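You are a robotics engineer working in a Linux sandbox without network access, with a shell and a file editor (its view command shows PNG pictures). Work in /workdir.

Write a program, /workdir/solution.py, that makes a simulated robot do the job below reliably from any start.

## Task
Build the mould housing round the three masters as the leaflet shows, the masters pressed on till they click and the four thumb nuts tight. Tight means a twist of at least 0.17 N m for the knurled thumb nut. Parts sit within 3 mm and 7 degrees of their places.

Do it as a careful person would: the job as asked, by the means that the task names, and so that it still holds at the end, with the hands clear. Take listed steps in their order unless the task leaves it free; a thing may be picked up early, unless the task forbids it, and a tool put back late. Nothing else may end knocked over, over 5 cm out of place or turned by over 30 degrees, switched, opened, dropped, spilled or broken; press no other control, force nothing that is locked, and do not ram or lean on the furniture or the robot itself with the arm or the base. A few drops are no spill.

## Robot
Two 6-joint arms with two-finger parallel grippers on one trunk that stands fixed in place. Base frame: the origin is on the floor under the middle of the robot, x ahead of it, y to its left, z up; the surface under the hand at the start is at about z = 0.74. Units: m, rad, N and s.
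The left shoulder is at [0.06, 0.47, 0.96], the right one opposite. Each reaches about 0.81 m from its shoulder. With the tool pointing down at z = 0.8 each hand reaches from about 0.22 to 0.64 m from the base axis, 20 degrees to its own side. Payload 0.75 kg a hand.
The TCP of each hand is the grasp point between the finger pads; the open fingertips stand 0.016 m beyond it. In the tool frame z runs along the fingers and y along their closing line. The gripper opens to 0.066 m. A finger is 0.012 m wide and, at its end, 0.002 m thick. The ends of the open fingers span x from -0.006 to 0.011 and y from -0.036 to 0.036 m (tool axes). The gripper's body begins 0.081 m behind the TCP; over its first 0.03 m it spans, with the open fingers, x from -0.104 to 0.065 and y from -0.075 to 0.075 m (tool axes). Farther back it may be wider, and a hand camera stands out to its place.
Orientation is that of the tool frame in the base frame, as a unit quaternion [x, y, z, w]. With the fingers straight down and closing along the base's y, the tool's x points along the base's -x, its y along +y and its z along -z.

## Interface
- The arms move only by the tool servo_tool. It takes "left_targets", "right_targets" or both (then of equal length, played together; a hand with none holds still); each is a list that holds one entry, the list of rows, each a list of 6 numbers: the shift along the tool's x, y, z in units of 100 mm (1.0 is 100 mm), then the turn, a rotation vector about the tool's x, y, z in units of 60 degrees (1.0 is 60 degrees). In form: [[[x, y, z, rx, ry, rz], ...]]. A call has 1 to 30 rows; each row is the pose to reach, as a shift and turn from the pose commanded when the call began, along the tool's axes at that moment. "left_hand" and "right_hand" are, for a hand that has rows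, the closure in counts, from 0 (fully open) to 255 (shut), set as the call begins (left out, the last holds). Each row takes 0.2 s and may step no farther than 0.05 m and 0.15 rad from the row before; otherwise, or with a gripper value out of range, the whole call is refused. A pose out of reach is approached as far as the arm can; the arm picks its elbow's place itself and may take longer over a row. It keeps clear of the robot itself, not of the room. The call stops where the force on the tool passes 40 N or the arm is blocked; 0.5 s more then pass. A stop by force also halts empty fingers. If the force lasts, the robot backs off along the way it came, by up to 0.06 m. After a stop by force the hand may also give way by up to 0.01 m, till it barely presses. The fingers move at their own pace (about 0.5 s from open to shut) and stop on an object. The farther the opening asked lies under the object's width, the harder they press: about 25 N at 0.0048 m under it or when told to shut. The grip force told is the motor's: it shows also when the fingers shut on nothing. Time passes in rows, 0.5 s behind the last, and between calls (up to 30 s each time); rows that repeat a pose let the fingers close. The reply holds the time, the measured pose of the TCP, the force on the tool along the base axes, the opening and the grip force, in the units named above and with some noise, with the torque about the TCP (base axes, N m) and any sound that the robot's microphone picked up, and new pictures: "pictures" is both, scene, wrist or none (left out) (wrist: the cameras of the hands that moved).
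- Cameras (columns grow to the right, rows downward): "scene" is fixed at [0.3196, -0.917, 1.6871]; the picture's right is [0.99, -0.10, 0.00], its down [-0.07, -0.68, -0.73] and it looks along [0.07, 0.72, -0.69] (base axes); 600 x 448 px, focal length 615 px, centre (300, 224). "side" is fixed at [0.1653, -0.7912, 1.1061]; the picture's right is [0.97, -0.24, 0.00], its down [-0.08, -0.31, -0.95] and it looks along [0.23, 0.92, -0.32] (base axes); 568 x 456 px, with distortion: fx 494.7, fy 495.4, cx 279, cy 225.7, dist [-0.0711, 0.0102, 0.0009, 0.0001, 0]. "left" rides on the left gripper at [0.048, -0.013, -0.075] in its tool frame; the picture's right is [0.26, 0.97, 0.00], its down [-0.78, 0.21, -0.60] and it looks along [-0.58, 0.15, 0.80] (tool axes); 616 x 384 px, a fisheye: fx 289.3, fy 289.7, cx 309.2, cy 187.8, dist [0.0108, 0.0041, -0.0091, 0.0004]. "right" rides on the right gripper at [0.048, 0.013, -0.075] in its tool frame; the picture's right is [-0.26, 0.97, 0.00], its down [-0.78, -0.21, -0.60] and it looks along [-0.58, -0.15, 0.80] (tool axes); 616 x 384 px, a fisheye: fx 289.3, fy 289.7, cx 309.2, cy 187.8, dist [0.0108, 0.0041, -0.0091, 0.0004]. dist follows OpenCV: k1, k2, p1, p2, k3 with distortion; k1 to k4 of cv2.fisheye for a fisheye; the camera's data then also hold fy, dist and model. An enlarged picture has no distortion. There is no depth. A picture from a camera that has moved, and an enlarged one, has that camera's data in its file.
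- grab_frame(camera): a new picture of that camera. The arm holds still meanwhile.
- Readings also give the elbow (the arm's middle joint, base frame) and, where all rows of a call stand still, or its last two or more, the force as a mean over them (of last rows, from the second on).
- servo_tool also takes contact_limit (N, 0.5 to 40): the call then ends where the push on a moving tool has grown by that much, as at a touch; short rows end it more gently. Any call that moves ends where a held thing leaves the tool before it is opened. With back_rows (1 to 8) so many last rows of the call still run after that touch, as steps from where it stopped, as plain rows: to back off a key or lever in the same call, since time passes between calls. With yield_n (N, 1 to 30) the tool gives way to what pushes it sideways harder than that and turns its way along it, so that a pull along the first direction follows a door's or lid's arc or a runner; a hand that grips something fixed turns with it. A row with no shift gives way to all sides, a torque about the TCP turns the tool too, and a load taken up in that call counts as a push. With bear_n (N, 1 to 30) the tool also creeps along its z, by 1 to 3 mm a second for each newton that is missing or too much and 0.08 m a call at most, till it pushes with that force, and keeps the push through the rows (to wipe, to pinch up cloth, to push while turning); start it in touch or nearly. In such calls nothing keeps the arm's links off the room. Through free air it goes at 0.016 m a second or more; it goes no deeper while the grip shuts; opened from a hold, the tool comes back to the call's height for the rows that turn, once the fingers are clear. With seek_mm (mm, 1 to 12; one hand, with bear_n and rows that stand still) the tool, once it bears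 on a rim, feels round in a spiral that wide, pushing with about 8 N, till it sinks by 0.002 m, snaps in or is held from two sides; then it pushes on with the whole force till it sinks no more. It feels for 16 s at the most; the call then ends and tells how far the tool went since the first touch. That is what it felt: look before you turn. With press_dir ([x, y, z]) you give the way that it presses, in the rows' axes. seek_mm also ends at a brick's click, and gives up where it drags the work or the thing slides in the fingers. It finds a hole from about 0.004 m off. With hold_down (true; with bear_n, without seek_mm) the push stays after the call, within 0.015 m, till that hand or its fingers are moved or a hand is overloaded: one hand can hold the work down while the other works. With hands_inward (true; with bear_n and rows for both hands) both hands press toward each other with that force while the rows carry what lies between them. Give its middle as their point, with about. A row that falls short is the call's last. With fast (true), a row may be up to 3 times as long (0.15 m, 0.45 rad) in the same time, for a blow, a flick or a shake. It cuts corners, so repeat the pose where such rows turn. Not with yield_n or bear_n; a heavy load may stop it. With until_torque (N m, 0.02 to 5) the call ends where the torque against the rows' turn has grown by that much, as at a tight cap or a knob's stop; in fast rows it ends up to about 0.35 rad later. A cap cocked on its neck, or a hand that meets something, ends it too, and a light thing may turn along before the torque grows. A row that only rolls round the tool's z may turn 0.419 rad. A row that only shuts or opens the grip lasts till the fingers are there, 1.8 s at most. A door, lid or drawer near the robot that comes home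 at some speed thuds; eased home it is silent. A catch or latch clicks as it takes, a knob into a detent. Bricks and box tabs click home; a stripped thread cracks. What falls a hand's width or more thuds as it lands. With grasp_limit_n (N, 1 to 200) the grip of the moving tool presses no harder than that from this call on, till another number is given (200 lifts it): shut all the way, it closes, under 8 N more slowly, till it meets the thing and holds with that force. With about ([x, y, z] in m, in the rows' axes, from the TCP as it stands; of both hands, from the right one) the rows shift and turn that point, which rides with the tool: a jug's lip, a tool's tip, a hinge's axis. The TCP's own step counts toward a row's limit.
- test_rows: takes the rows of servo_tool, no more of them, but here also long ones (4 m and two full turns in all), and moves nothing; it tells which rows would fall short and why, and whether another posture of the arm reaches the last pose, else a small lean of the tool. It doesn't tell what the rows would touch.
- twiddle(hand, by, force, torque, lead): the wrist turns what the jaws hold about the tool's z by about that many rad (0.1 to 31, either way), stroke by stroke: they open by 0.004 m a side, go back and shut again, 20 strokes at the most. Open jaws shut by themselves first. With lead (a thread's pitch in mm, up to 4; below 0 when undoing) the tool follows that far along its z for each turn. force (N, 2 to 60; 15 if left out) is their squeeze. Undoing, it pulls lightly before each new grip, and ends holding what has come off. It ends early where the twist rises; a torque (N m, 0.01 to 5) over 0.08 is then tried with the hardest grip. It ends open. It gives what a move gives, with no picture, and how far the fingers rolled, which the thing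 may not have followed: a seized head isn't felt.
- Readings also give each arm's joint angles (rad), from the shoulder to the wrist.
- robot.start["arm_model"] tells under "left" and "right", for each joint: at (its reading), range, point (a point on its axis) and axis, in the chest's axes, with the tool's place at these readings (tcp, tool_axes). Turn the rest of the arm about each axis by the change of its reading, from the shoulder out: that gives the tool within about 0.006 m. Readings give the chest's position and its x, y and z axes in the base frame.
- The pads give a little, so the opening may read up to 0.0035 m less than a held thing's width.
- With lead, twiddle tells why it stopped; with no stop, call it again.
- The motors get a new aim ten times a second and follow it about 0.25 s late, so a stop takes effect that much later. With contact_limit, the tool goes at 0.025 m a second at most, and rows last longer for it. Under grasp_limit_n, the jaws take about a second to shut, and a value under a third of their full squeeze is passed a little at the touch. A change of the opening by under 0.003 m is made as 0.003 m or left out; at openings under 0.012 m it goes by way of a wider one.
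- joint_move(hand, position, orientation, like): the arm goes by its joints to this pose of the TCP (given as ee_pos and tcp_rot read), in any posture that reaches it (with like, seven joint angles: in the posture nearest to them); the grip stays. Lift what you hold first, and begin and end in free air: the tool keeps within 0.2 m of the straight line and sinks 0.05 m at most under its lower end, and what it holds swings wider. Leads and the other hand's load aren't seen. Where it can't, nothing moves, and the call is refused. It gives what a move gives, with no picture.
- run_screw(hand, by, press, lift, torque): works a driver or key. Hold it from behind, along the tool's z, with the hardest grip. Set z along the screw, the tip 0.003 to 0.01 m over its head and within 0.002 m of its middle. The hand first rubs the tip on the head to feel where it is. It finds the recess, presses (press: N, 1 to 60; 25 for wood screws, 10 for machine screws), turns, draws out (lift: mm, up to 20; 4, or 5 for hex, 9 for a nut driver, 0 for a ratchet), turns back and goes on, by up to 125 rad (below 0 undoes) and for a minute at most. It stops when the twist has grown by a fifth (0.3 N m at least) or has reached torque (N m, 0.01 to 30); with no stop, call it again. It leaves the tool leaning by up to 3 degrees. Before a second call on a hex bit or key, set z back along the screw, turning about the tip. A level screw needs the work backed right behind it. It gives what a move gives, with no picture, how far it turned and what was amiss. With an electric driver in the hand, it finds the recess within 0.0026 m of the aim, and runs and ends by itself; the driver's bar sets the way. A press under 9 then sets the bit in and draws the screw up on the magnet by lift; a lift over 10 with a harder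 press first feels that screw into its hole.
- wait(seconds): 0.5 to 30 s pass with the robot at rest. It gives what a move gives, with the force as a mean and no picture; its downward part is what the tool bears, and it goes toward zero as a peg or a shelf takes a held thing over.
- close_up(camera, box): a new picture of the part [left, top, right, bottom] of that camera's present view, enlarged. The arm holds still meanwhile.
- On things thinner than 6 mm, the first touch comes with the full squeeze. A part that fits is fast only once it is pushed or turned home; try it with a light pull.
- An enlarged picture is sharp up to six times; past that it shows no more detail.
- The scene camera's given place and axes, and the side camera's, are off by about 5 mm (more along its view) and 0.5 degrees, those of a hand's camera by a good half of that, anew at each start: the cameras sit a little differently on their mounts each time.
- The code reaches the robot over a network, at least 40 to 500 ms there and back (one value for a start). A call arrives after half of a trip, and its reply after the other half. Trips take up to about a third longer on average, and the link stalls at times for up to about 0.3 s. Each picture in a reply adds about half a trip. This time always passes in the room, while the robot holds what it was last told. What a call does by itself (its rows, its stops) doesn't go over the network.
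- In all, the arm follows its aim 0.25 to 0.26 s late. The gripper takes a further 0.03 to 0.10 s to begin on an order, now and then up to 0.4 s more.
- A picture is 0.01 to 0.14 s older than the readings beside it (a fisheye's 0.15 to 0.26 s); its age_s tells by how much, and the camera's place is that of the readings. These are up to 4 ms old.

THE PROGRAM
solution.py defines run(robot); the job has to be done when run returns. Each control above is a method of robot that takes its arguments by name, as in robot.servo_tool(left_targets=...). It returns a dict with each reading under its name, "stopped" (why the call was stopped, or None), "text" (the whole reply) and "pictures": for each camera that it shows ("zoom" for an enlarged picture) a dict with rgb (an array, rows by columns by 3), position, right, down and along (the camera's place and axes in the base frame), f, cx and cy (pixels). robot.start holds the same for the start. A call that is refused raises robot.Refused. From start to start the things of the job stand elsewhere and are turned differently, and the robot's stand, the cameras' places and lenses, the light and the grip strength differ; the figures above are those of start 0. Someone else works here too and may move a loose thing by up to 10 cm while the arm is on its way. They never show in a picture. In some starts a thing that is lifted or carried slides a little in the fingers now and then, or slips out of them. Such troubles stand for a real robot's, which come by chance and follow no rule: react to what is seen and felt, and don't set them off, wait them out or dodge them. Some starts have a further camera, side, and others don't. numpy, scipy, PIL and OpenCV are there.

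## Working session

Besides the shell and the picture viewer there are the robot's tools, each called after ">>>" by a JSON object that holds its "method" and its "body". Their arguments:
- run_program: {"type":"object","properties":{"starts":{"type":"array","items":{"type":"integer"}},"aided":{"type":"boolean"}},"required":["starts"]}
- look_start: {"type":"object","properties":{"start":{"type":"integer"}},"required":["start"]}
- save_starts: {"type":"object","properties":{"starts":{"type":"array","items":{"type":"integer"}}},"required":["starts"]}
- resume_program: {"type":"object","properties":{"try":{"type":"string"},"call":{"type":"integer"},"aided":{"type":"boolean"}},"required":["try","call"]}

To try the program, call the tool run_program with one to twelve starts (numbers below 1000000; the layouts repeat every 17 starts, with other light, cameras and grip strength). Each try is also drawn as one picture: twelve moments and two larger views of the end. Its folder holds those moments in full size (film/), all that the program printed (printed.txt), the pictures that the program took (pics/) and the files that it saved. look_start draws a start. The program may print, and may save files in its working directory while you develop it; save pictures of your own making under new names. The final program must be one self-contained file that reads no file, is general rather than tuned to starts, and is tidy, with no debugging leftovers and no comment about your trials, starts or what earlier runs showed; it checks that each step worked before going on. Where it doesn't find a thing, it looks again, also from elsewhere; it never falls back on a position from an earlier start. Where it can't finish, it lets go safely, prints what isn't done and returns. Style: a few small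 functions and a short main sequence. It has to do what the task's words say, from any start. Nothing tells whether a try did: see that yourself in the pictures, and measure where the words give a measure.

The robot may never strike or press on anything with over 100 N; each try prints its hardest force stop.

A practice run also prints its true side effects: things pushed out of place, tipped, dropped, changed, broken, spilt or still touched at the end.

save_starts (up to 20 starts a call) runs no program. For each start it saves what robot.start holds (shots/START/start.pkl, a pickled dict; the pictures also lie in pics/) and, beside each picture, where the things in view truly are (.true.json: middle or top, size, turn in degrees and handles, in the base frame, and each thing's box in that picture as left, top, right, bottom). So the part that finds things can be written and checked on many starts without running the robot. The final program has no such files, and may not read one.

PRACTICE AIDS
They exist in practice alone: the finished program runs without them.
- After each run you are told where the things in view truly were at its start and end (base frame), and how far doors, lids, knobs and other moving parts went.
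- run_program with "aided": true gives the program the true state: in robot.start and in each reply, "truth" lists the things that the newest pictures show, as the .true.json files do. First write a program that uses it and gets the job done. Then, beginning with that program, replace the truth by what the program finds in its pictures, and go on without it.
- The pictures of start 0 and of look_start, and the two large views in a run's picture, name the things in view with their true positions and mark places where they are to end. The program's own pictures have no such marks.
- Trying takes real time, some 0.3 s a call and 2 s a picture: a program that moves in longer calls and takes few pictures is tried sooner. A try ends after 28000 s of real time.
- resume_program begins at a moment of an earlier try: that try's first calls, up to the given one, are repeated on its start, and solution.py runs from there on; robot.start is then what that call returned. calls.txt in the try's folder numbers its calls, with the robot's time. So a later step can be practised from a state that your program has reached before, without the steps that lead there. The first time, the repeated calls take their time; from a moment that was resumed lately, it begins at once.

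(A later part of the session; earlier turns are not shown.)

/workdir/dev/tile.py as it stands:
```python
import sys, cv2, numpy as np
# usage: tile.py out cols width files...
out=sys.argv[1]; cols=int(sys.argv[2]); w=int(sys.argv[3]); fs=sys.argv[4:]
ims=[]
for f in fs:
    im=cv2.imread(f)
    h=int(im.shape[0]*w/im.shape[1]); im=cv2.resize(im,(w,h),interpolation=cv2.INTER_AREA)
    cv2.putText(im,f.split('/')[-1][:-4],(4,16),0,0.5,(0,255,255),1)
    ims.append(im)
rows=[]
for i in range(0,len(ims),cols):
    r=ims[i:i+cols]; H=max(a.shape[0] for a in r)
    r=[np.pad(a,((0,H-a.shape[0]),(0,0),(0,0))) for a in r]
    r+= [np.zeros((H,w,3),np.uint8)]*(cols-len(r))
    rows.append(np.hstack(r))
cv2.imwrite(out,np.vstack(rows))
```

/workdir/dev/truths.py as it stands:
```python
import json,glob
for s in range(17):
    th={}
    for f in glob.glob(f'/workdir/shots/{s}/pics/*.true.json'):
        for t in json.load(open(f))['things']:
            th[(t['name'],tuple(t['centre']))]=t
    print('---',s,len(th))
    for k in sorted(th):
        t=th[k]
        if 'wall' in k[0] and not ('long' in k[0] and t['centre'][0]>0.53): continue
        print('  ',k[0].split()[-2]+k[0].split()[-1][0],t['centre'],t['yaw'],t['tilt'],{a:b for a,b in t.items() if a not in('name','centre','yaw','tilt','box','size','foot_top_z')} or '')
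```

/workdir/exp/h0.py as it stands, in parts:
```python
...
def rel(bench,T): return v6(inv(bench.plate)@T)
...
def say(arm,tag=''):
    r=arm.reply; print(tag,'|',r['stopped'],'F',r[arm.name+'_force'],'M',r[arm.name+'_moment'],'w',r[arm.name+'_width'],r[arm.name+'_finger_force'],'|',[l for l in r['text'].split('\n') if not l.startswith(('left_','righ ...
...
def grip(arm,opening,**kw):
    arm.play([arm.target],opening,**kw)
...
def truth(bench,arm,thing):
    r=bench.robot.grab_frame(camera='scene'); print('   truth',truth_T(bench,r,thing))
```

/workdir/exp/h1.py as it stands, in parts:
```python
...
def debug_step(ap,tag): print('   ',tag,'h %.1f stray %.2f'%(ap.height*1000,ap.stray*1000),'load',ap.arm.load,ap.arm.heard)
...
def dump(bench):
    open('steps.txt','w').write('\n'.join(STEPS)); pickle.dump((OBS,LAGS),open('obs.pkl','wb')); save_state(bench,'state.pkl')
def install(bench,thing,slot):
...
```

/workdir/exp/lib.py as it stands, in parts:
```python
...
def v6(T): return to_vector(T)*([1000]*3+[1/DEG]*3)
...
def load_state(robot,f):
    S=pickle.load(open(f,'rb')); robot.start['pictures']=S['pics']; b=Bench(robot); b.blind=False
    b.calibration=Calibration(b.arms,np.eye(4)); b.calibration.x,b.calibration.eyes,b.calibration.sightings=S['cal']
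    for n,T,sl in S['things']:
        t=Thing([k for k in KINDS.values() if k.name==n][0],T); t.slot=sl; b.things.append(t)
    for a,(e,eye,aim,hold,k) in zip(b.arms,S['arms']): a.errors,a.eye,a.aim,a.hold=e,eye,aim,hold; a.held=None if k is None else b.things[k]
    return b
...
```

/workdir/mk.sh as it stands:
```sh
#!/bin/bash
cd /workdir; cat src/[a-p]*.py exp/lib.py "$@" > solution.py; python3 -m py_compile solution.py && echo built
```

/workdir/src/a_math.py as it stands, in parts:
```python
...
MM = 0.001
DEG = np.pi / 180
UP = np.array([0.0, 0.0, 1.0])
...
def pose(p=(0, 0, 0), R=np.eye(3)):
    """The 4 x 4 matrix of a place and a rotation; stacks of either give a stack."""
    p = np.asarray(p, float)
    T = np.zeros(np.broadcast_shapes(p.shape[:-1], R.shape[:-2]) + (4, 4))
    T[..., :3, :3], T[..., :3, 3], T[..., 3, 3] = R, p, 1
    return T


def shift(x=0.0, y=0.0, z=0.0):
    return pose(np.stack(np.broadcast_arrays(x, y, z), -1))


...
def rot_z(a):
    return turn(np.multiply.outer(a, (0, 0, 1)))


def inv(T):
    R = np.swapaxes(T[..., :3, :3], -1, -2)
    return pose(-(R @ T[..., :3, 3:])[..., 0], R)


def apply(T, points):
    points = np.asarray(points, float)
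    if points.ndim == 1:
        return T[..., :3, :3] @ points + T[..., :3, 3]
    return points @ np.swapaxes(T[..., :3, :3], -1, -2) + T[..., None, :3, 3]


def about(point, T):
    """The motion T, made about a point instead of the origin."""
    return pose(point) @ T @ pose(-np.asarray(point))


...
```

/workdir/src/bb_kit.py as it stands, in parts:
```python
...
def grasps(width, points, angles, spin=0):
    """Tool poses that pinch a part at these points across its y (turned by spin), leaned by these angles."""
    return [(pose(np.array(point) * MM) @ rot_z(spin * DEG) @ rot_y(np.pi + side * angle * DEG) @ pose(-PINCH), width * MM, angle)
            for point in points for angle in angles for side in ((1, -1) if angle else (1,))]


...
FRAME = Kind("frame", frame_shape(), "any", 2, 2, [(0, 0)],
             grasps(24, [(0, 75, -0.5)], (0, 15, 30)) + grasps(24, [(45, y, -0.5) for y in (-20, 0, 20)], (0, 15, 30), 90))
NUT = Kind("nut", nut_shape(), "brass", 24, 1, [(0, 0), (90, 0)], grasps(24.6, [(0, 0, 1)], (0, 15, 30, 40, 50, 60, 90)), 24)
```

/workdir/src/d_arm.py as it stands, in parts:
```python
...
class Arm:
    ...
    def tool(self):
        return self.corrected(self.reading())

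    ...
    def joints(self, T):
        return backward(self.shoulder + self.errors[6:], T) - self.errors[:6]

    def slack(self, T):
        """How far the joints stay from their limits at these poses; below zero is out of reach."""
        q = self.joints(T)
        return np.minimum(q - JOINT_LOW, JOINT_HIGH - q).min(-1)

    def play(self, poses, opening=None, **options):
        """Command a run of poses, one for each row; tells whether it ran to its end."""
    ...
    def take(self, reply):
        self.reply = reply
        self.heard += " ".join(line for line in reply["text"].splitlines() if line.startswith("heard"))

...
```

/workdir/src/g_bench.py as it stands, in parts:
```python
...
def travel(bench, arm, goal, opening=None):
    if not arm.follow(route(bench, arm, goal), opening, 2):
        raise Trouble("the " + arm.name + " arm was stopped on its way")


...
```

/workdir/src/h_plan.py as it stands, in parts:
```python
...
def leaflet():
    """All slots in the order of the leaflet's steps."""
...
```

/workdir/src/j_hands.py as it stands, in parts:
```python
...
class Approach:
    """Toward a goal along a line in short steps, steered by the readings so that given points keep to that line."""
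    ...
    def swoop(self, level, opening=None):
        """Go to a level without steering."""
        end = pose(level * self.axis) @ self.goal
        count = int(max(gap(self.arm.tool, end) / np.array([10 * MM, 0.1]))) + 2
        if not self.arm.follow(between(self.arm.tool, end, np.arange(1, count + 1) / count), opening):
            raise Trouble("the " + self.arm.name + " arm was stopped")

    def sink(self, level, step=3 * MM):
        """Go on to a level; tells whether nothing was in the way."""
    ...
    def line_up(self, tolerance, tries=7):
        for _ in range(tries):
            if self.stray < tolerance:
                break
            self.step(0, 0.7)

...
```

```bash
cd /workdir; cat exp/lib.py exp/h0.py exp/h1.py exp/e1.py exp/e5.py exp/e6.py; cat dev/common.py
```

```text
import pickle, time, os
np.set_printoptions(precision=2,suppress=True,linewidth=200)
KINDS={'egg':EGG,'cone':CONE,'crystal':CRYSTAL,'post':POST,'long':LONG_WALL,'short':SHORT_WALL,'frame':FRAME,'nut':NUT}
def v6(T): return to_vector(T)*([1000]*3+[1/DEG]*3)
def save_state(bench,f):
    pickle.dump(dict(cal=(bench.calibration.x,bench.calibration.eyes,bench.calibration.sightings),arms=[(a.errors,a.eye,a.aim,a.hold,bench.things.index(a.held) if a.held else None) for a in bench.arms],lens=[a.lens for a in []],
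      things=[(t.kind.name,t.T,t.slot) for t in bench.things],pics={k:v for k,v in bench.robot.start['pictures'].items()}),open(f,'wb'))
def load_state(robot,f):
    S=pickle.load(open(f,'rb')); robot.start['pictures']=S['pics']; b=Bench(robot); b.blind=False
    b.calibration=Calibration(b.arms,np.eye(4)); b.calibration.x,b.calibration.eyes,b.calibration.sightings=S['cal']
    for n,T,sl in S['things']:
        t=Thing([k for k in KINDS.values() if k.name==n][0],T); t.slot=sl; b.things.append(t)
    for a,(e,eye,aim,hold,k) in zip(b.arms,S['arms']): a.errors,a.eye,a.aim,a.hold=e,eye,aim,hold; a.held=None if k is None else b.things[k]
    return b
NS=[0]
def snap(view,items=(),tag=''):
    im=view.rgb[...,::-1].copy()
    for k,(shape,T) in enumerate(items):
        e,at,n=visible_edges(view,shape,T,[x for x in items if x[1] is not T],limit=1500)
        for p in at: cv2.circle(im,(int(p[0]*16),int(p[1]*16)),10,[(255,0,255),(0,255,255),(255,255,0)][k%3],-1,cv2.LINE_AA,4)
    cv2.putText(im,tag,(5,18),0,.6,(0,0,255),2); NS[0]+=1; cv2.imwrite('s%03d.jpg'%NS[0],im)
def truth_T(bench,rep,thing):
    tr=rep.get('truth') or []
    key=[n for n,v in KINDS.items() if v is thing.kind][0]
    c=[t for t in tr if key in t['name']]
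    if not c: return None
    B=bench.plate@inv(TRUEPLATE)
    t=min(c,key=lambda t:np.linalg.norm(apply(B,t['centre'])-thing.T[:3,3]))
    return np.r_[apply(inv(TRUEPLATE),t['centre'])*1000,t['yaw'],t['tilt']]
TRUEPLATE=shift(.47,.04,.763)
def rel(bench,T): return v6(inv(bench.plate)@T)
def err(arm,T):
    return np.r_[(arm.tool[:3,3]-T[:3,3])*1000,v6(arm.tool@inv(T))[3:]]
def say(arm,tag=''):
    r=arm.reply; print(tag,'|',r['stopped'],'F',r[arm.name+'_force'],'M',r[arm.name+'_moment'],'w',r[arm.name+'_width'],r[arm.name+'_finger_force'],'|',[l for l in r['text'].split('\n') if not l.startswith(('left_','right_','chest','time','left joints','right joints'))])
def creep(arm,T,step=3*MM,log=False,**kw):
    start=arm.tool; n=int(np.ceil(gap(start,T)[0]/step))
    for D in between(start,T,np.arange(1,n+1)/n):
        if not arm.play([D@inv(arm.tool)@arm.target],**kw): return False
        if log: print('   creep',err(arm,D),arm.reply[arm.name+'_force'])
    return True
def line(arm,T,step=10*MM,opening=None,**kw):
    goal=T@inv(arm.tool)@arm.target; d,a=gap(arm.target,goal); n=int(max(d/step,a/.1))+1
    return arm.play(between(arm.target,goal,np.arange(1,n+1)/n),opening,**kw)
def settle(arm,T,n=3):
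    for _ in range(n):
        if gap(arm.tool,T)[0]<.5*MM: break
        line(arm,T)
def grip(arm,opening,**kw):
    arm.play([arm.target],opening,**kw)
def see(bench,arm,thing,spread,tag,T=None):
    T=thing.T if T is None else T
    v=arm.look(apply(T,thing.kind.shape.corners),25)
    f=fit_pose([v],thing.kind.shape,T,spread,reaches=(24,14,7,4))
    snap(v,[(thing.kind.shape,f.T)],tag); print(tag,'fit',rel(bench,f.T),'sup %.2f'%f.support,f.count,'change',v6(inv(T)@f.T))
    return f
def truth(bench,arm,thing):
    r=bench.robot.grab_frame(camera='scene'); print('   truth',truth_T(bench,r,thing))
OBS=[]
def debug_fit(bench,arm,view,thing,fit):
    tag='%d %s %s'%(NS[0]+1,thing.kind.name,'held' if arm.held is thing else '')
    snap(view,[(thing.kind.shape,fit.T)],tag); print(tag,'fit',rel(bench,fit.T),'sup %.2f'%fit.support,fit.count,'change',v6(inv(thing.T)@fit.T))
    if 'truth' in bench.robot.start and TRUTH: truth(bench,arm,thing)
    OBS.append(dict(kind=thing.kind.name,T=fit.T,T0=thing.T,held=arm.held is thing,view={k:v for k,v in vars(view).items() if k!='screens'},width=arm.width,tool=arm.tool,plate=bench.plate))
def debug_step(ap,tag): print('   ',tag,'h %.1f stray %.2f'%(ap.height*1000,ap.stray*1000),'load',ap.arm.load,ap.arm.heard)
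TRUTH=True
LAGS=[]
_follow=Arm.follow
def follow(self,poses,*a,**k):
    q0=self.joints(self.tool); r=_follow(self,poses,*a,**k); LAGS.append((self.name,q0,self.joints(np.array(poses)),self.joints(self.target),self.reply[self.name+'_joint angles'],err(self,poses[-1]))); return r
Arm.follow=follow
_step=Approach.step
STEPS=[]
def step(self,rise,gain=.6):
    _step(self,rise,gain); a=self.arm; STEPS.append('%s t%.0f dz %.1f h %.1f miss %s rot %s load %.1f w %.1f'%(a.name[0],a.reply['time'],rise*1000,self.height*1000,(apply(a.tool,self.focus)-apply(self.goal,self.focus))[:2]*1000,v6(a.tool@inv(self.goal))[3:],a.load,a.width*1000))
Approach.step=step
def dump(bench):
    open('steps.txt','w').write('\n'.join(STEPS)); pickle.dump((OBS,LAGS),open('obs.pkl','wb')); save_state(bench,'state.pkl')
def install(bench,thing,slot):
    for k in range(4):
        t0=time.process_time(); plan=Plan(bench,thing,slot); cost,arm,like,number=plan.first_grasp()
        print('==',thing.kind.name,'cost %.1f'%cost,arm.name,like,number,thing.kind.angles[number],'cpu %.1f'%(time.process_time()-t0),'t',arm.reply['time'])
        pick(bench,arm,thing,like,number)
        move,goal=plan.next_move(arm); print('  ',move,'hold',v6(arm.hold@thing.kind.grasps[number]))
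        if move=='pass':
            arm=hand_over(bench,arm,*goal); move,goal=plan.next_move(arm); print('  ',move)
        if move=='rest': put_down(bench,arm,goal)
        else:
            insert(bench,arm,slot,goal)
            if thing.kind is NUT: return arm
            let_go(bench,arm); thing.slot=0; sight(bench,arm,thing,doubt(1.5,2))
            if thing.kind is POST: thing.T=pose((*thing.T[:2,3],bench.plate[2,3]+.021))@rot_z(np.arctan2(thing.T[1,0],thing.T[0,0])); sight(bench,arm,thing,doubt((1,1,.02),(.02,.02,2)))
            return arm

def guess_yaw(bench,arm,thing,tilt):
    P=viewpoints(bench,arm,thing.T[:3,3],(.16,),(0,20)); travel(bench,arm,P[np.argmin(gap(arm.tool,P)[1])],66*MM); v=arm.look(thing.T[:3,3]+block((-30,30),(-30,30),(-10,10)))
    k=thing.kind
    H=[pose(thing.T[:3,3])@rot_z(a*DEG)@rot_y(tilt*DEG)@rot_z(k.stances[-1][1]*DEG) for a in range(0,360//k.flips,10)]
    F=[fit_pose([v],k.shape,T,seen_from(T,doubt((2,2,1),(1,1,5) if tilt>80 else 5)),reaches=(24,14,7,4)) for T in H]; f=max(F,key=lambda f:f.support); debug_fit(bench,arm,v,thing,f); thing.T=f.T
def wall_slot(bench,s):
    P=[apply(inv(bench.plate),t.T[:3,3]) for t in bench.things if t.kind is POST]
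    a,b=[min(P,key=lambda p:np.linalg.norm(p-apply(s.T,(0,k*(s.kind.half[1]+.007),0)))) for k in (1,-1)]
    s.T=shift(*((a+b)/2)[:2],s.T[2,3])@rot_z(np.arctan2(*(a-b)[1::-1])-np.pi/2); print('wall slot',v6(s.T),np.linalg.norm(a-b))
def run(robot):
    bench=Bench(robot); L,R=bench.arms; t0=time.time()
    park(bench,R)
    bench.calibration=Calibration(bench.arms,find_plate(bench,L)); print('plate',v6(bench.plate))
    calibrate(bench,L); park(bench,L); calibrate(bench,R); park(bench,R)
    C=bench.calibration; print('plate',v6(bench.plate),C.x[4:].reshape(2,-1)*1000,np.std(C.misses(C.x)[31:]),time.time()-t0,time.process_time(),R.reply['time'])
    tr=robot.start['truth']; fr=[t for t in tr if 'frame' in t['name']][0]['centre']
    B=bench.plate@inv(shift(fr[0]-.04,fr[1]-.23,.762))
    for t in tr:
        k=[v for n,v in KINDS.items() if n in t['name']][0]
        bench.things.append(Thing(k,B@pose(t['centre'])@rot_z((t['yaw']+90)*DEG)@rot_y(t['tilt']*DEG)))
    save_state(bench,'state.pkl')
def run(robot):
    bench=load_state(robot,'/workdir/runs/013_start5/state.pkl'); L,R=bench.arms
    try:
        R.zero(); print(R.reply['text'][-300:], err(R,R.target)); park(bench,L); L.zero(); print(err(L,L.target))
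        S=leaflet()
        install(bench,[t for t in bench.things if t.kind is CONE][0],S[2])
        P=[t for t in bench.things if t.kind is POST]
        for t,s in zip([P[0],P[1],P[3]],S[3:6]): install(bench,t,s)
    finally: dump(bench)
def run(robot):
    bench=load_state(robot,'/workdir/runs/014_start5/state.pkl'); L,R=bench.arms
    try:
        S=leaflet(); P=[t for t in bench.things if t.kind is POST]
        P[0].T=bench.plate@shift(.0457,-.0758,.021)
        guess_yaw(bench,L,P[2],90)
        install(bench,P[2],S[6])
        W=[t for t in bench.things if t.kind.tone=='blue']
        for t,s in zip(W,S[7:11]): wall_slot(bench,s); install(bench,t,s)
    finally: dump(bench)
import sys, pickle, glob, json
def load_src(*files,g=None):
    g=g if g is not None else {}
    for f in files: exec(compile(open('/workdir/'+f).read(),f,'exec'),g)
    return g
import numpy as np, cv2
np.set_printoptions(precision=3,suppress=True,linewidth=200)
def draw(g,view,items,scale=1.5,screens=()):
    im=cv2.resize(view.rgb[...,::-1],None,fx=scale,fy=scale,interpolation=cv2.INTER_CUBIC)
    for k,(shape,T) in enumerate(items):
        e,at,n=g['visible_edges'](view,shape,T,screens,limit=3000)
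        for p in (at+0.5)*scale-0.5: cv2.circle(im,(int(p[0]*16),int(p[1]*16)),12,[(255,0,255),(0,255,255),(255,255,0)][k%3],-1,cv2.LINE_AA,4)
    return im
def grid(ims,cols):
    ims=list(ims); H=max(i.shape[0] for i in ims); W=max(i.shape[1] for i in ims)
    ims=[np.pad(i,((0,H-i.shape[0]),(0,W-i.shape[1]),(0,0))) for i in ims]
    while len(ims)%cols: ims.append(np.zeros_like(ims[0]))
    return np.vstack([np.hstack(ims[i:i+cols]) for i in range(0,len(ims),cols)])
```

View /workdir/start0/pics/000_scene.png

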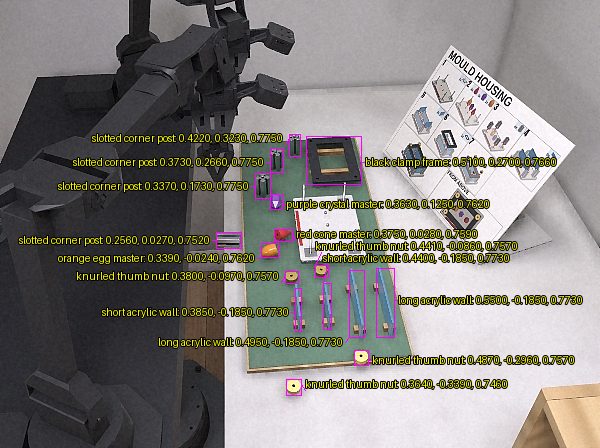

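```bash
cd /workdir; ls runs runs/015_start5 | head -80; tail -3 runs/015_start5/calls.txt; python3 dev/truths.py | head -60
```

```text
runs:
002_start0
003_start0
004_start0
004_start1
005_start0
005_start10
005_start2
005_start5
006_start0
006_start5
007_start5
008_start5
009_start0
009_start4
009_start5
010_start0
010_start10
010_start5
011_start5
012_start5
013_start5
014_start5
015_start5

runs/015_start5:
calls.txt
film
film.png
obs.pkl
pics
printed.txt
s001.jpg
s002.jpg
s003.jpg
s004.jpg
s005.jpg
s006.jpg
s007.jpg
s008.jpg
s009.jpg
s010.jpg
s011.jpg
s012.jpg
s013.jpg
s014.jpg
s015.jpg
s016.jpg
s017.jpg
s018.jpg
s019.jpg
s020.jpg
s021.jpg
s022.jpg
s023.jpg
s024.jpg
s025.jpg
solution.py
state.pkl
steps.txt
662 890.0 s servo_tool
663 890.4 s close_up
664 891.0 s grab_frame
--- 0 16
   clampf [0.51, 0.27, 0.766] -90.0 0 
   thumbn [0.364, -0.339, 0.746] -122.0 0 
   thumbn [0.38, -0.097, 0.757] 117.0 0 
   thumbn [0.441, -0.086, 0.757] -24.0 0 
   thumbn [0.487, -0.296, 0.757] 159.0 0 
   acrylicw [0.55, -0.185, 0.773] -90.0 0 
   eggm [0.339, -0.024, 0.762] -140.0 105 
   crystalm [0.363, 0.125, 0.762] -96.0 90 
   conem [0.375, 0.028, 0.759] -31.0 108 
   cornerp [0.256, 0.027, 0.752] 28.0 90 
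   cornerp [0.337, 0.173, 0.775] -44.0 0 
   cornerp [0.373, 0.266, 0.775] -26.0 0 
   cornerp [0.422, 0.323, 0.775] -89.0 0 
--- 1 16
   clampf [0.51, 0.27, 0.766] -90.0 0 
   thumbn [0.293, -0.291, 0.757] -63.0 0 
   thumbn [0.314, -0.087, 0.757] 47.0 0 
   thumbn [0.392, -0.314, 0.746] 167.0 0 
   thumbn [0.408, -0.102, 0.757] 157.0 0 
   acrylicw [0.55, -0.185, 0.773] -90.0 0 
   eggm [0.37, 0.024, 0.763] 86.0 105 
   crystalm [0.375, 0.07, 0.762] 11.0 90 
   conem [0.335, 0.08, 0.769] -90.0 0 
   cornerp [0.287, 0.195, 0.775] -82.0 0 
   cornerp [0.325, 0.279, 0.775] 40.0 0 
   cornerp [0.357, 0.334, 0.775] -176.0 0 
   cornerp [0.384, 0.172, 0.775] 95.0 0 
--- 2 16
   clampf [0.56, 0.37, 0.766] -90.0 0 
   thumbn [0.327, -0.051, 0.751] -61.0 55 
   thumbn [0.457, -0.188, 0.757] -139.0 0 
   thumbn [0.571, -0.184, 0.757] -155.0 0 
   thumbn [0.634, 0.153, 0.757] 147.0 0 
   acrylicw [0.545, -0.085, 0.773] -90.0 0 
   acrylicw [0.6, -0.085, 0.773] -90.0 0 
   eggm [0.406, 0.103, 0.762] -168.0 105 
   crystalm [0.385, 0.24, 0.769] -90.0 0 
   conem [0.412, 0.154, 0.759] 145.0 108 
   cornerp [0.349, 0.282, 0.775] -162.0 0 
   cornerp [0.353, 0.373, 0.775] 99.0 0 
   cornerp [0.433, 0.38, 0.775] 40.0 0 
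   cornerp [0.473, 0.277, 0.775] -123.0 0 
--- 3 16
   clampf [0.56, 0.27, 0.766] -90.0 0 
   thumbn [0.347, -0.17, 0.757] -142.0 0 
   thumbn [0.394, -0.289, 0.757] -1.0 0 
   thumbn [0.459, -0.281, 0.757] 32.0 0 
   thumbn [0.623, -0.083, 0.757] -76.0 0 
   acrylicw [0.545, -0.185, 0.773] -90.0 0 
   acrylicw [0.6, -0.185, 0.773] -90.0 0 
   eggm [0.385, 0.02, 0.768] -90.0 0 
   crystalm [0.403, 0.095, 0.762] -105.0 90 
   conem [0.426, -0.035, 0.759] -97.0 108 
   cornerp [0.301, -0.02, 0.752] -173.0 90 
   cornerp [0.403, 0.249, 0.775] -35.0 0 
   cornerp [0.438, 0.421, 0.752] -166.0 90 
   cornerp [0.535, 0.431, 0.752] -7.0 90 
--- 4 16
   clampf [0.51, 0.32, 0.766] -90.0 0 Exception ignored on flushing sys.stdout:
BrokenPipeError: [Errno 32] Broken pipe
```

```bash
cd /workdir; cat > exp/e7.py <<'EOF'
def run(robot):
    bench=load_state(robot,'/workdir/runs/015_start5/state.pkl'); L,R=bench.arms
    try:
        S=leaflet()
        F=[t for t in bench.things if t.kind is FRAME][0]
        print(rel(bench,F.T))
        install(bench,F,S[11])
        N=[t for t in bench.things if t.kind is NUT]
        for n in N: print(rel(bench,n.T))
        n=min(N,key=lambda t:np.linalg.norm(t.T[:2,3]-(.416,-.287)))
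        s=S[14]; print(v6(s.T))
        arm=install(bench,n,s)
        say(arm,'after insert'); print(rel(bench,arm.tool@arm.hold)); truth(bench,arm,n)
    finally: dump(bench)
EOF
./mk.sh exp/h0.py exp/h1.py exp/e7.py
```

```text
built
```

>>> {"method": "resume_program", "body": {"try": "015_start5", "call": 664, "aided": true}}

```text
start 5: the program ran to its end; ended at 1013 s after 92 calls; force stops 0; side effects: mh nut2 is still touched; picture: runs/016_start5/film.png
truly, at the start (base frame, m): slotted corner post middle [0.367, 0.268, 0.775], turned 154.0 degrees; slotted corner post middle [0.292, 0.23, 0.775], turned 177.0 degrees; slotted corner post middle [0.311, 0.42, 0.752], turned -179.0 degrees; slotted corner post middle [0.304, 0.182, 0.775], turned -175.0 degrees; long acrylic wall middle [0.55, -0.185, 0.773], turned -90.0 degrees; long acrylic wall middle [0.495, -0.185, 0.773], turned -90.0 degrees; short acrylic wall middle [0.44, -0.185, 0.773], turned -90.0 degrees; short acrylic wall middle [0.385, -0.185, 0.773], turned -90.0 degrees; black clamp frame middle [0.51, 0.27, 0.766], turned -90.0 degrees; orange egg master middle [0.335, 0.02, 0.768], turned -90.0 degrees; purple crystal master middle [0.371, 0.137, 0.762], turned -35.0 degrees; red cone master middle [0.335, 0.08, 0.769], turned -90.0 degrees; knurled thumb nut middle [0.315, -0.022, 0.757], turned -150.0 degrees; knurled thumb nut middle [0.275, 0.06, 0.749], turned 131.0 degrees; knurled thumb nut middle [0.416, -0.287, 0.757], turned -134.0 degrees; knurled thumb nut middle [0.293, -0.321, 0.752], turned 179.0 degrees
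truly, at the end (base frame, m): slotted corner post middle [0.515, -0.035, 0.784], turned -179.0 degrees; slotted corner post middle [0.515, 0.114, 0.784], turned 1.0 degrees; slotted corner post middle [0.424, 0.115, 0.784], turned -180.0 degrees; slotted corner post middle [0.425, -0.036, 0.784], turned -91.0 degrees; long acrylic wall middle [0.514, 0.04, 0.785], turned -90.0 degrees; long acrylic wall middle [0.424, 0.039, 0.785], turned -89.0 degrees; short acrylic wall middle [0.47, 0.114, 0.785], turned 0.0 degrees; short acrylic wall middle [0.47, -0.035, 0.785], turned -179.0 degrees; black clamp frame middle [0.469, 0.04, 0.811], turned -90.0 degrees; orange egg master middle [0.469, 0.079, 0.78], turned -95.0 degrees; purple crystal master middle [0.371, 0.137, 0.762], turned -35.0 degrees; red cone master middle [0.47, -0.001, 0.782], turned -2.0 degrees; knurled thumb nut middle [0.315, -0.022, 0.757], turned -150.0 degrees; knurled thumb nut middle [0.275, 0.06, 0.749], turned 133.0 degrees; knurled thumb nut middle [0.425, -0.036, 0.825], turned -22.0 degrees; knurled thumb nut middle [0.293, -0.321, 0.752], turned 179.0 degrees
[ 40. 230.   4.   0.   0.   0.]
== frame cost 1.7 left 1 5 0 cpu 1.5 t 891.0
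1 frame  fit [ 39.48 229.67   1.88  -0.01   0.45  -0.05] sup 0.65 384 change [-0.52 -0.33 -2.12 -0.01  0.45 -0.05]
   truth [ 40. 230.   3. -90.   0.]
2 frame held fit [ 37.82 231.52  35.74   1.1   -0.47 179.69] sup 0.77 353 change [-0.26  0.33  0.37  0.25  0.2  -0.19]
   truth [ 39. 231.  37. -90.   0.]
   seat hold [ 0.93  0.27 -2.33 -0.2   0.25  0.2 ]
3 frame held fit [ -0.58   0.64  78.38   0.44  -0.29 179.68] sup 0.83 353 change [ 0.06  0.07  0.08 -0.09 -0.02  0.05]
   truth [ -1.   1.  78. -90.   0.]
    gate h 11.5 stray 2.19 load 0.9 
    end h 0.8 stray 1.99 load 2.9 
4 frame  fit [ -0.54  -1.17  47.98   0.64  -0.16 179.84] sup 0.86 388 change [ 0.06 -0.42 -0.81 -0.43 -0.6   0.07]
   truth [ -1.  -1.  48. -90.   0.]
[-155.  -62.   -5.    0.    0.  -60.]
[-195.     20.    -13.     40.94   15.31 -133.91]
[ -54. -327.   -5.    0.    0.  -44.]
[-177.   -361.    -10.     70.02   68.81  -70.02]
[-45.  -75.   62.3   0.    0.    0. ]
== nut cost 0.8 right 22 2 15 cpu 0.1 t 899.7
5 nut  fit [ -55.48 -326.92   -5.65    0.6     0.37  -44.  ] sup 0.57 88 change [-1.12 -0.97 -0.65  0.41  0.56 -0.  ]
   truth [ -54. -327.   -6. -135.    0.]
6 nut held fit [ -56.19 -328.58   29.98   -0.32    0.2   -74.4 ] sup 0.81 60 change [ 1.6  -0.33 -0.96 -0.31 -0.79 -0.  ]
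   truth [ -54. -327.   32. -144.    0.]
   seat hold [-0.46 -0.24  0.17  0.3  -0.81 -0.08]
7 nut held fit [-46.71 -73.8   85.4   -0.51   0.91  44.7 ] sup 0.69 60 change [-0.66  0.09  0.63 -0.22  0.76  0.  ]
   truth [-46. -74.  85. -25.   0.]
    gate h -0.3 stray 0.99 load 5.6 
    end h -0.2 stray 0.72 load -0.2 
after insert | None F [-9.0, -10.3, -0.2] M [0.12, -0.16, 0.01] w 0.0222 33.2 | []
[-45.05 -75.77  62.12   0.41  -0.3   45.01]
   truth [-45. -76.  62. -22.   0.]
```

```bash
cd /workdir; tail -32 runs/016_start5/steps.txt; tail -2 runs/016_start5/calls.txt; python3 dev/tile.py out/t.jpg 4 400 runs/016_start5/s00[1-7].jpg
```

```text
l t949 dz -2.5 h 1.0 miss [-0.51 -1.36] rot [-0.33 -0.19 -0.3 ] load 3.9 w 23.0
l t950 dz -2.5 h 0.8 miss [-0.32 -1.75] rot [-0.4  -0.27 -0.39] load 10.4 w 23.0
l t951 dz 7.0 h 0.8 miss [-0.49 -1.59] rot [-0.33 -0.19 -0.22] load 2.9 w 23.0
l t954 dz 8.0 h 0.2 miss [-2.95  4.13] rot [0.97 0.81 0.26] load -1.6 w 36.0
l t955 dz 8.0 h 2.8 miss [-2.66  2.99] rot [0.81 0.81 0.27] load -3.7 w 36.0
l t956 dz 4.5 h 6.0 miss [-0.79  0.89] rot [0.49 0.48 0.13] load -4.1 w 36.0
l t957 dz 4.5 h 11.3 miss [ 0.21 -0.45] rot [0.09 0.07 0.14] load -2.9 w 36.0
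r t972 dz -4.4 h 6.3 miss [-1.33  0.33] rot [ 0.13 -0.07  0.05] load 3.1 w 36.7
r t973 dz -3.0 h 2.4 miss [-1.09 -0.93] rot [-0.05  0.07  0.03] load 3.3 w 36.7
r t974 dz -2.4 h 0.1 miss [-1.83 -1.68] rot [-0.23  0.21  0.01] load 2.4 w 36.7
r t976 dz 0.0 h -0.8 miss [-0.53 -0.46] rot [ 0.23 -0.15 -0.02] load 1.7 w 36.7
r t979 dz 8.0 h -0.6 miss [-1.73 -2.07] rot [-0.21  0.16 -0.4 ] load -3.7 w 22.5
r t980 dz 4.5 h 3.1 miss [-2.82 -1.93] rot [-0.17  0.45 -0.18] load -4.5 w 22.5
r t981 dz 4.5 h 6.9 miss [-2.3  -1.69] rot [-0.07  0.41  0.06] load -5.2 w 22.5
r t993 dz -2.0 h 9.3 miss [-0.68  0.09] rot [ 0.2  -0.11  0.19] load 1.8 w 22.2
r t994 dz -2.0 h 9.1 miss [-0.46  0.35] rot [ 0.35 -0.18  0.2 ] load 2.1 w 22.2
r t995 dz -2.0 h 6.6 miss [ 0.79 -0.81] rot [ 0.27 -0.57  0.04] load 1.6 w 22.2
r t996 dz -2.0 h 6.0 miss [ 0.98 -0.81] rot [ 0.27 -0.57  0.04] load 1.5 w 22.2
r t998 dz -2.0 h 5.3 miss [-0.66  0.11] rot [ 0.53 -0.21 -0.15] load 2.4 w 22.2
r t999 dz -1.3 h 2.4 miss [-0.05 -1.09] rot [ 0.3  -0.3  -0.07] load 1.7 w 22.2
r t1000 dz 0.0 h 1.6 miss [-0.07 -1.16] rot [ 0.15 -0.25  0.07] load 1.4 w 22.2
r t1001 dz 0.0 h 0.9 miss [ 0.05 -1.11] rot [ 0.05 -0.28 -0.1 ] load 1.8 w 22.2
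r t1002 dz 0.0 h 0.8 miss [ 0.05 -1.01] rot [ 0.05 -0.28 -0.1 ] load 0.5 w 22.2
r t1003 dz 0.0 h -0.2 miss [-0.57 -1.09] rot [ 0.52  0.16 -0.11] load 0.9 w 22.2
r t1004 dz 0.0 h -0.2 miss [-0.57 -0.99] rot [ 0.52  0.16 -0.11] load 2.6 w 22.2
r t1005 dz 0.0 h -0.2 miss [-0.47 -0.99] rot [ 0.52  0.16 -0.11] load 2.6 w 22.2
r t1006 dz 0.0 h -0.3 miss [-0.3  -0.93] rot [ 0.45  0.01 -0.13] load 5.6 w 22.2
r t1008 dz -1.5 h -0.3 miss [-0.34 -0.85] rot [ 0.39  0.11 -0.02] load 6.7 w 22.2
r t1009 dz -1.5 h -0.3 miss [-0.22 -0.79] rot [ 0.54  0.04 -0.01] load 5.1 w 22.2
r t1010 dz -1.5 h -0.3 miss [-0.15 -0.72] rot [ 0.47 -0.11 -0.04] load 7.7 w 22.2
r t1011 dz -1.5 h -0.4 miss [ 0.06 -0.62] rot [ 0.48 -0.12  0.01] load 10.0 w 22.2
r t1012 dz 8.0 h -0.2 miss [-0.04 -0.72] rot [ 0.48 -0.12  0.01] load -0.2 w 22.2755 1012.2 s servo_tool
756 1012.6 s grab_frame
```

View /workdir/out/t.jpg

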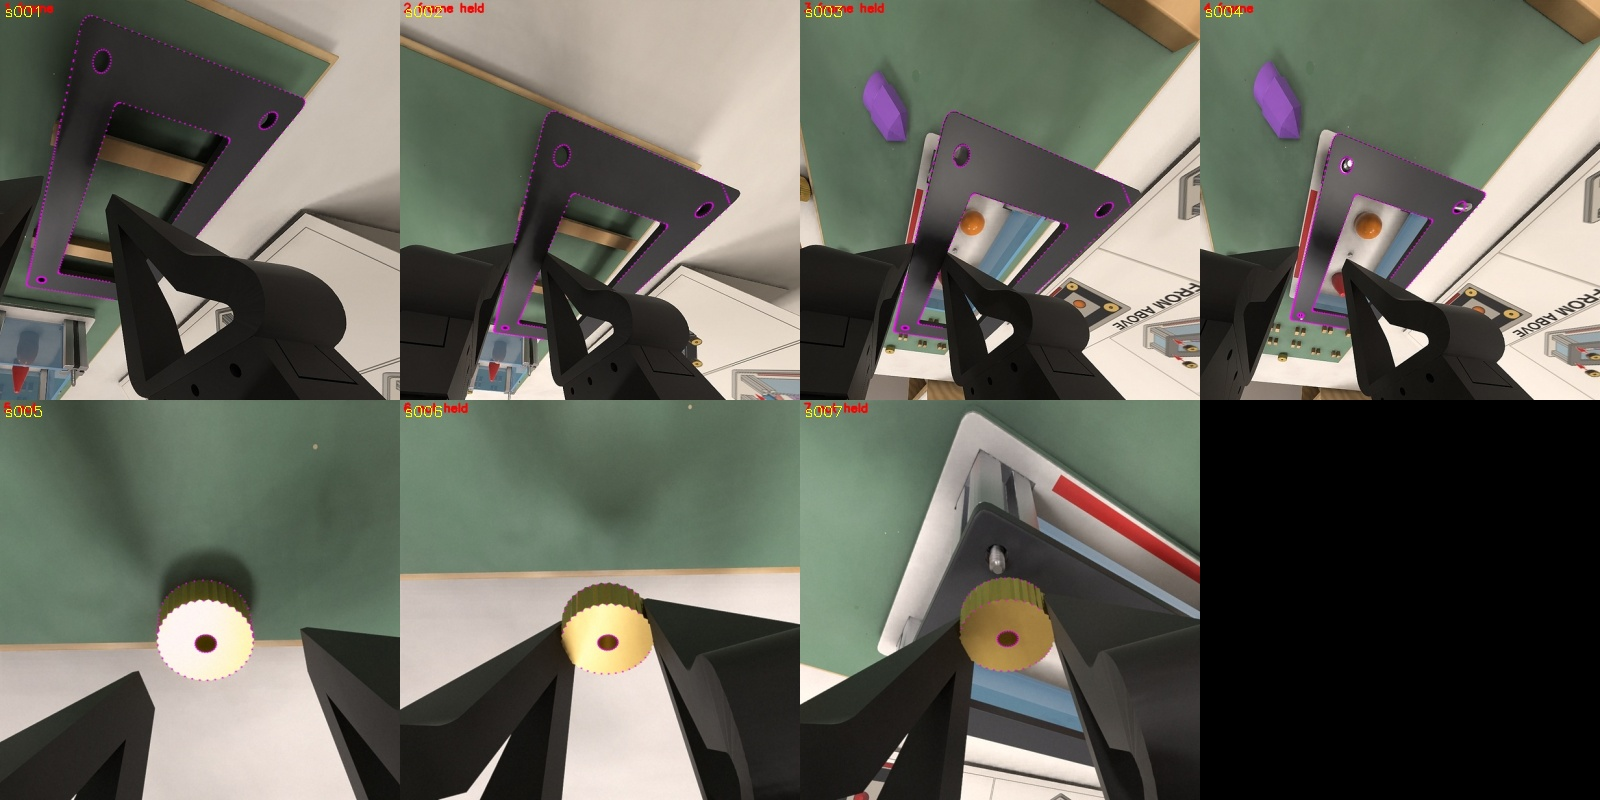

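```bash
cd /workdir; cat > exp/e8.py <<'EOF'
def run(robot):
    bench=load_state(robot,'/workdir/runs/016_start5/state.pkl'); L,R=bench.arms
    arm=R; n=arm.held
    try:
        C=apply(bench.plate,(-.045,-.075,0))
        T0=arm.tool; A0=arm.target
        rots=about(C,rot_z(np.arange(-180,181,10)*DEG))
        print('slack',np.round(arm.slack(rots@T0),2))
        arm.play([shift(z=-5*MM)@A0]*2); A0=arm.target; say(arm,'press'); 
        for a in range(10,61,10):
            arm.play([about(C,rot_z(-a*DEG))@A0]*2); say(arm,'turn %d'%a); print('    ',rel(bench,arm.tool@arm.hold))
        truth(bench,arm,n)
        arm.grip(34*MM); say(arm,'open'); print('    ',rel(bench,arm.tool@arm.hold)); truth(bench,arm,n)
        arm.held=None
        Approach(arm,arm.tool).swoop(25*MM); truth(bench,arm,n)
        # vertical grasp
        N=pose(C+UP*.062)@rot_z(np.arange(24)*15*DEG)@NUT.grasps[0]
        G=N[np.argmin(abs(arm.joints(N)[:,5]))]; print(arm.joints(G))
        travel(bench,arm,shift(z=25*MM)@G)
        ap=Approach(arm,G); ap.swoop(8*MM); ap.sink(0); ap.line_up(.8*MM); debug_step(ap,'at nut')
        for k in range(3):
            r=robot.twiddle(hand='right',by=(3,12,31)[k],force=20,torque=0.2,lead=0.8); arm.take(r); say(arm,'twiddle'); print(rel(bench,arm.tool@inv(NUT.grasps[0]))); truth(bench,arm,n)
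    finally: dump(bench)
EOF
./mk.sh exp/h0.py exp/h1.py exp/e8.py
```

```text
built
```

>>> {"method": "resume_program", "body": {"try": "016_start5", "call": 756, "aided": true}}

```text
start 5: the program ran to its end; ended at 1162 s after 25 calls; force stops 0; side effects: mh post3 is still touched; mh frame is still touched; mh nut2 is still touched; picture: runs/017_start5/film.png
truly, at the start (base frame, m): slotted corner post middle [0.367, 0.268, 0.775], turned 154.0 degrees; slotted corner post middle [0.292, 0.23, 0.775], turned 177.0 degrees; slotted corner post middle [0.311, 0.42, 0.752], turned -179.0 degrees; slotted corner post middle [0.304, 0.182, 0.775], turned -175.0 degrees; long acrylic wall middle [0.55, -0.185, 0.773], turned -90.0 degrees; long acrylic wall middle [0.495, -0.185, 0.773], turned -90.0 degrees; short acrylic wall middle [0.44, -0.185, 0.773], turned -90.0 degrees; short acrylic wall middle [0.385, -0.185, 0.773], turned -90.0 degrees; black clamp frame middle [0.51, 0.27, 0.766], turned -90.0 degrees; orange egg master middle [0.335, 0.02, 0.768], turned -90.0 degrees; purple crystal master middle [0.371, 0.137, 0.762], turned -35.0 degrees; red cone master middle [0.335, 0.08, 0.769], turned -90.0 degrees; knurled thumb nut middle [0.315, -0.022, 0.757], turned -150.0 degrees; knurled thumb nut middle [0.275, 0.06, 0.749], turned 131.0 degrees; knurled thumb nut middle [0.416, -0.287, 0.757], turned -134.0 degrees; knurled thumb nut middle [0.293, -0.321, 0.752], turned 179.0 degrees
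truly, at the end (base frame, m): slotted corner post middle [0.521, -0.03, 0.784], turned -179.0 degrees; slotted corner post middle [0.518, 0.119, 0.784], turned 2.0 degrees; slotted corner post middle [0.427, 0.118, 0.784], turned -179.0 degrees; slotted corner post middle [0.432, -0.032, 0.784], turned -91.0 degrees; long acrylic wall middle [0.519, 0.045, 0.785], turned -89.0 degrees; long acrylic wall middle [0.429, 0.043, 0.785], turned -88.0 degrees; short acrylic wall middle [0.472, 0.118, 0.785], turned 1.0 degrees; short acrylic wall middle [0.476, -0.031, 0.785], turned -179.0 degrees; black clamp frame middle [0.476, 0.045, 0.811], turned -89.0 degrees; orange egg master middle [0.474, 0.084, 0.78], turned -95.0 degrees; purple crystal master middle [0.372, 0.138, 0.762], turned -35.0 degrees; red cone master middle [0.476, 0.004, 0.782], turned -1.0 degrees; knurled thumb nut middle [0.316, -0.022, 0.757], turned -150.0 degrees; knurled thumb nut middle [0.275, 0.06, 0.749], turned 134.0 degrees; knurled thumb nut middle [0.432, -0.032, 0.825], turned 173.0 degrees; knurled thumb nut middle [0.293, -0.321, 0.752], turned 179.0 degrees
slack [-0.14 -0.14 -0.14 -0.14 -0.14 -0.14  0.09  0.16  0.22  0.28  0.32  0.36  0.4   0.43  0.46  0.48  0.5   0.51  0.51  0.51  0.5   0.49  0.47  0.44  0.41  0.38  0.34  0.29  0.24  0.19  0.12 -0.   -0.14
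 -0.14 -0.14 -0.14 -0.14]
press | None F [-6.3, -7.9, 3.7] M [-0.12, 0.24, -0.02] w 0.0222 33.1 | []
turn 10 | None F [-9.5, -11.8, 3.9] M [0.19, 0.12, 0.09] w 0.0222 32.7 | []
     [-44.89 -75.62  61.98   0.38  -0.74  35.39]
turn 20 | None F [-9.0, -12.6, 3.1] M [0.24, 0.16, 0.1] w 0.0222 33.1 | []
     [-44.69 -75.43  62.04  -0.14  -0.8   25.46]
turn 30 | None F [-8.0, -10.3, 1.9] M [0.2, 0.17, 0.1] w 0.0222 32.9 | []
     [-44.73 -75.4   62.02  -0.24  -1.11  15.44]
turn 40 | None F [-7.6, -9.5, 1.3] M [0.33, -0.02, 0.13] w 0.0222 32.9 | []
     [-44.68 -75.47  62.04  -0.44  -1.55   5.64]
turn 50 | None F [-8.5, -10.0, 2.1] M [0.33, -0.05, 0.11] w 0.0222 33.2 | []
     [-44.65 -75.46  61.99  -0.79  -1.48  -4.38]
turn 60 | None F [-7.2, -8.7, 0.4] M [0.28, 0.06, 0.11] w 0.0222 32.8 | []
     [-44.66 -75.54  62.01  -0.92  -1.54 -14.29]
   truth [-44. -76.  62. -81.   0.]
open | None F [-5.8, -9.0, 0.6] M [0.08, -0.02, 0.02] w 0.0343 0.0 | []
     [-41.12 -77.56  62.81  -1.    -1.78 -14.54]
   truth [-44. -76.  62. -81.   0.]
   truth [-44. -76.  62. -81.   0.]
[0.88 0.91 0.84 0.   1.37 0.11]
    at nut h -3.6 stray 0.02 load 1.2 
twiddle | the arm has no room for the strokes F [2.2, 5.5, 2.2] M [-0.24, -0.07, 0.1] w 0.024 18.6 | ['fingers rolled: 2.67', 'strokes: 5', 'stopped: the arm has no room for the strokes']
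[ -45.    -76.12   57.59   -1.09    0.89 -124.22]
   truth [-44. -76.  62. 142.   0.]
twiddle | None F [1.6, 1.4, -1.2] M [-0.09, 0.01, -0.06] w 0.0658 0.0 | ['fingers rolled: 0.052', 'strokes: 3']
[ -43.99  -79.25   17.24   -1.8     1.2  -125.21]
   truth [-40. -73.  62. 146.   0.]
twiddle | the grip shut on nothing F [-1.3, -2.1, 0.6] M [-0.03, -0.17, 0.02] w 0.0112 16.0 | ['fingers rolled: 0.0', 'strokes: 0', 'stopped: the grip shut on nothing']
[ -51.81  -88.18    5.1    -2.65    0.65 -124.84]
   truth [-38. -72.  62. 173.   0.]
```

```bash
cd /workdir; tail -26 runs/017_start5/calls.txt; cat runs/017_start5/steps.txt; ls runs/017_start5/film runs/017_start5/pics | tail -30
```

```text
756 1012.6 s grab_frame
757 1014.1 s servo_tool
758 1015.6 s servo_tool
759 1017.1 s servo_tool
760 1018.6 s servo_tool
761 1020.1 s servo_tool
762 1021.6 s servo_tool
763 1023.2 s servo_tool
764 1023.6 s grab_frame
765 1025.1 s servo_tool
766 1025.5 s grab_frame
767 1027.6 s servo_tool
768 1028.0 s grab_frame
769 1033.7 s servo_tool
770 1035.5 s servo_tool
771 1036.6 s servo_tool
772 1037.7 s servo_tool
773 1038.8 s servo_tool
774 1039.9 s servo_tool
775 1041.0 s servo_tool
776 1076.3 s twiddle
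777 1076.8 s grab_frame
778 1138.1 s twiddle
779 1138.5 s grab_frame
780 1161.3 s twiddle
781 1161.7 s grab_frame
r t1037 dz -3.0 h 6.2 miss [-0.26 -0.31] rot [ 0.1  -0.2  -0.09] load 2.1 w 34.3
r t1038 dz -3.0 h 3.7 miss [ 0.01 -0.19] rot [ 0.2  -0.16 -0.08] load 3.6 w 34.3
r t1039 dz -3.0 h 1.4 miss [-0.29 -0.19] rot [ 0.2  -0.16 -0.08] load 1.6 w 34.3
r t1040 dz -1.4 h -1.6 miss [-0.56 -0.85] rot [ 0.01  0.02 -0.08] load 2.6 w 34.3
r t1041 dz 0.0 h -3.6 miss [-0.01  0.01] rot [ 0.31 -0.11  0.18] load 1.2 w 34.3runs/017_start5/film:
00_890s.png
01_938s.png
02_989s.png
03_1013s.png
04_1024s.png
05_1025s.png
06_1028s.png
07_1077s.png
08_1138s.png
09_1138s.png
10_1162s.png
11_1162s.png

runs/017_start5/pics:
822_scene.json
822_scene.png
830_scene.json
830_scene.png
832_scene.json
832_scene.png
834_scene.json
834_scene.png
843_scene.json
843_scene.png
846_scene.json
846_scene.png
848_scene.json
848_scene.png
```

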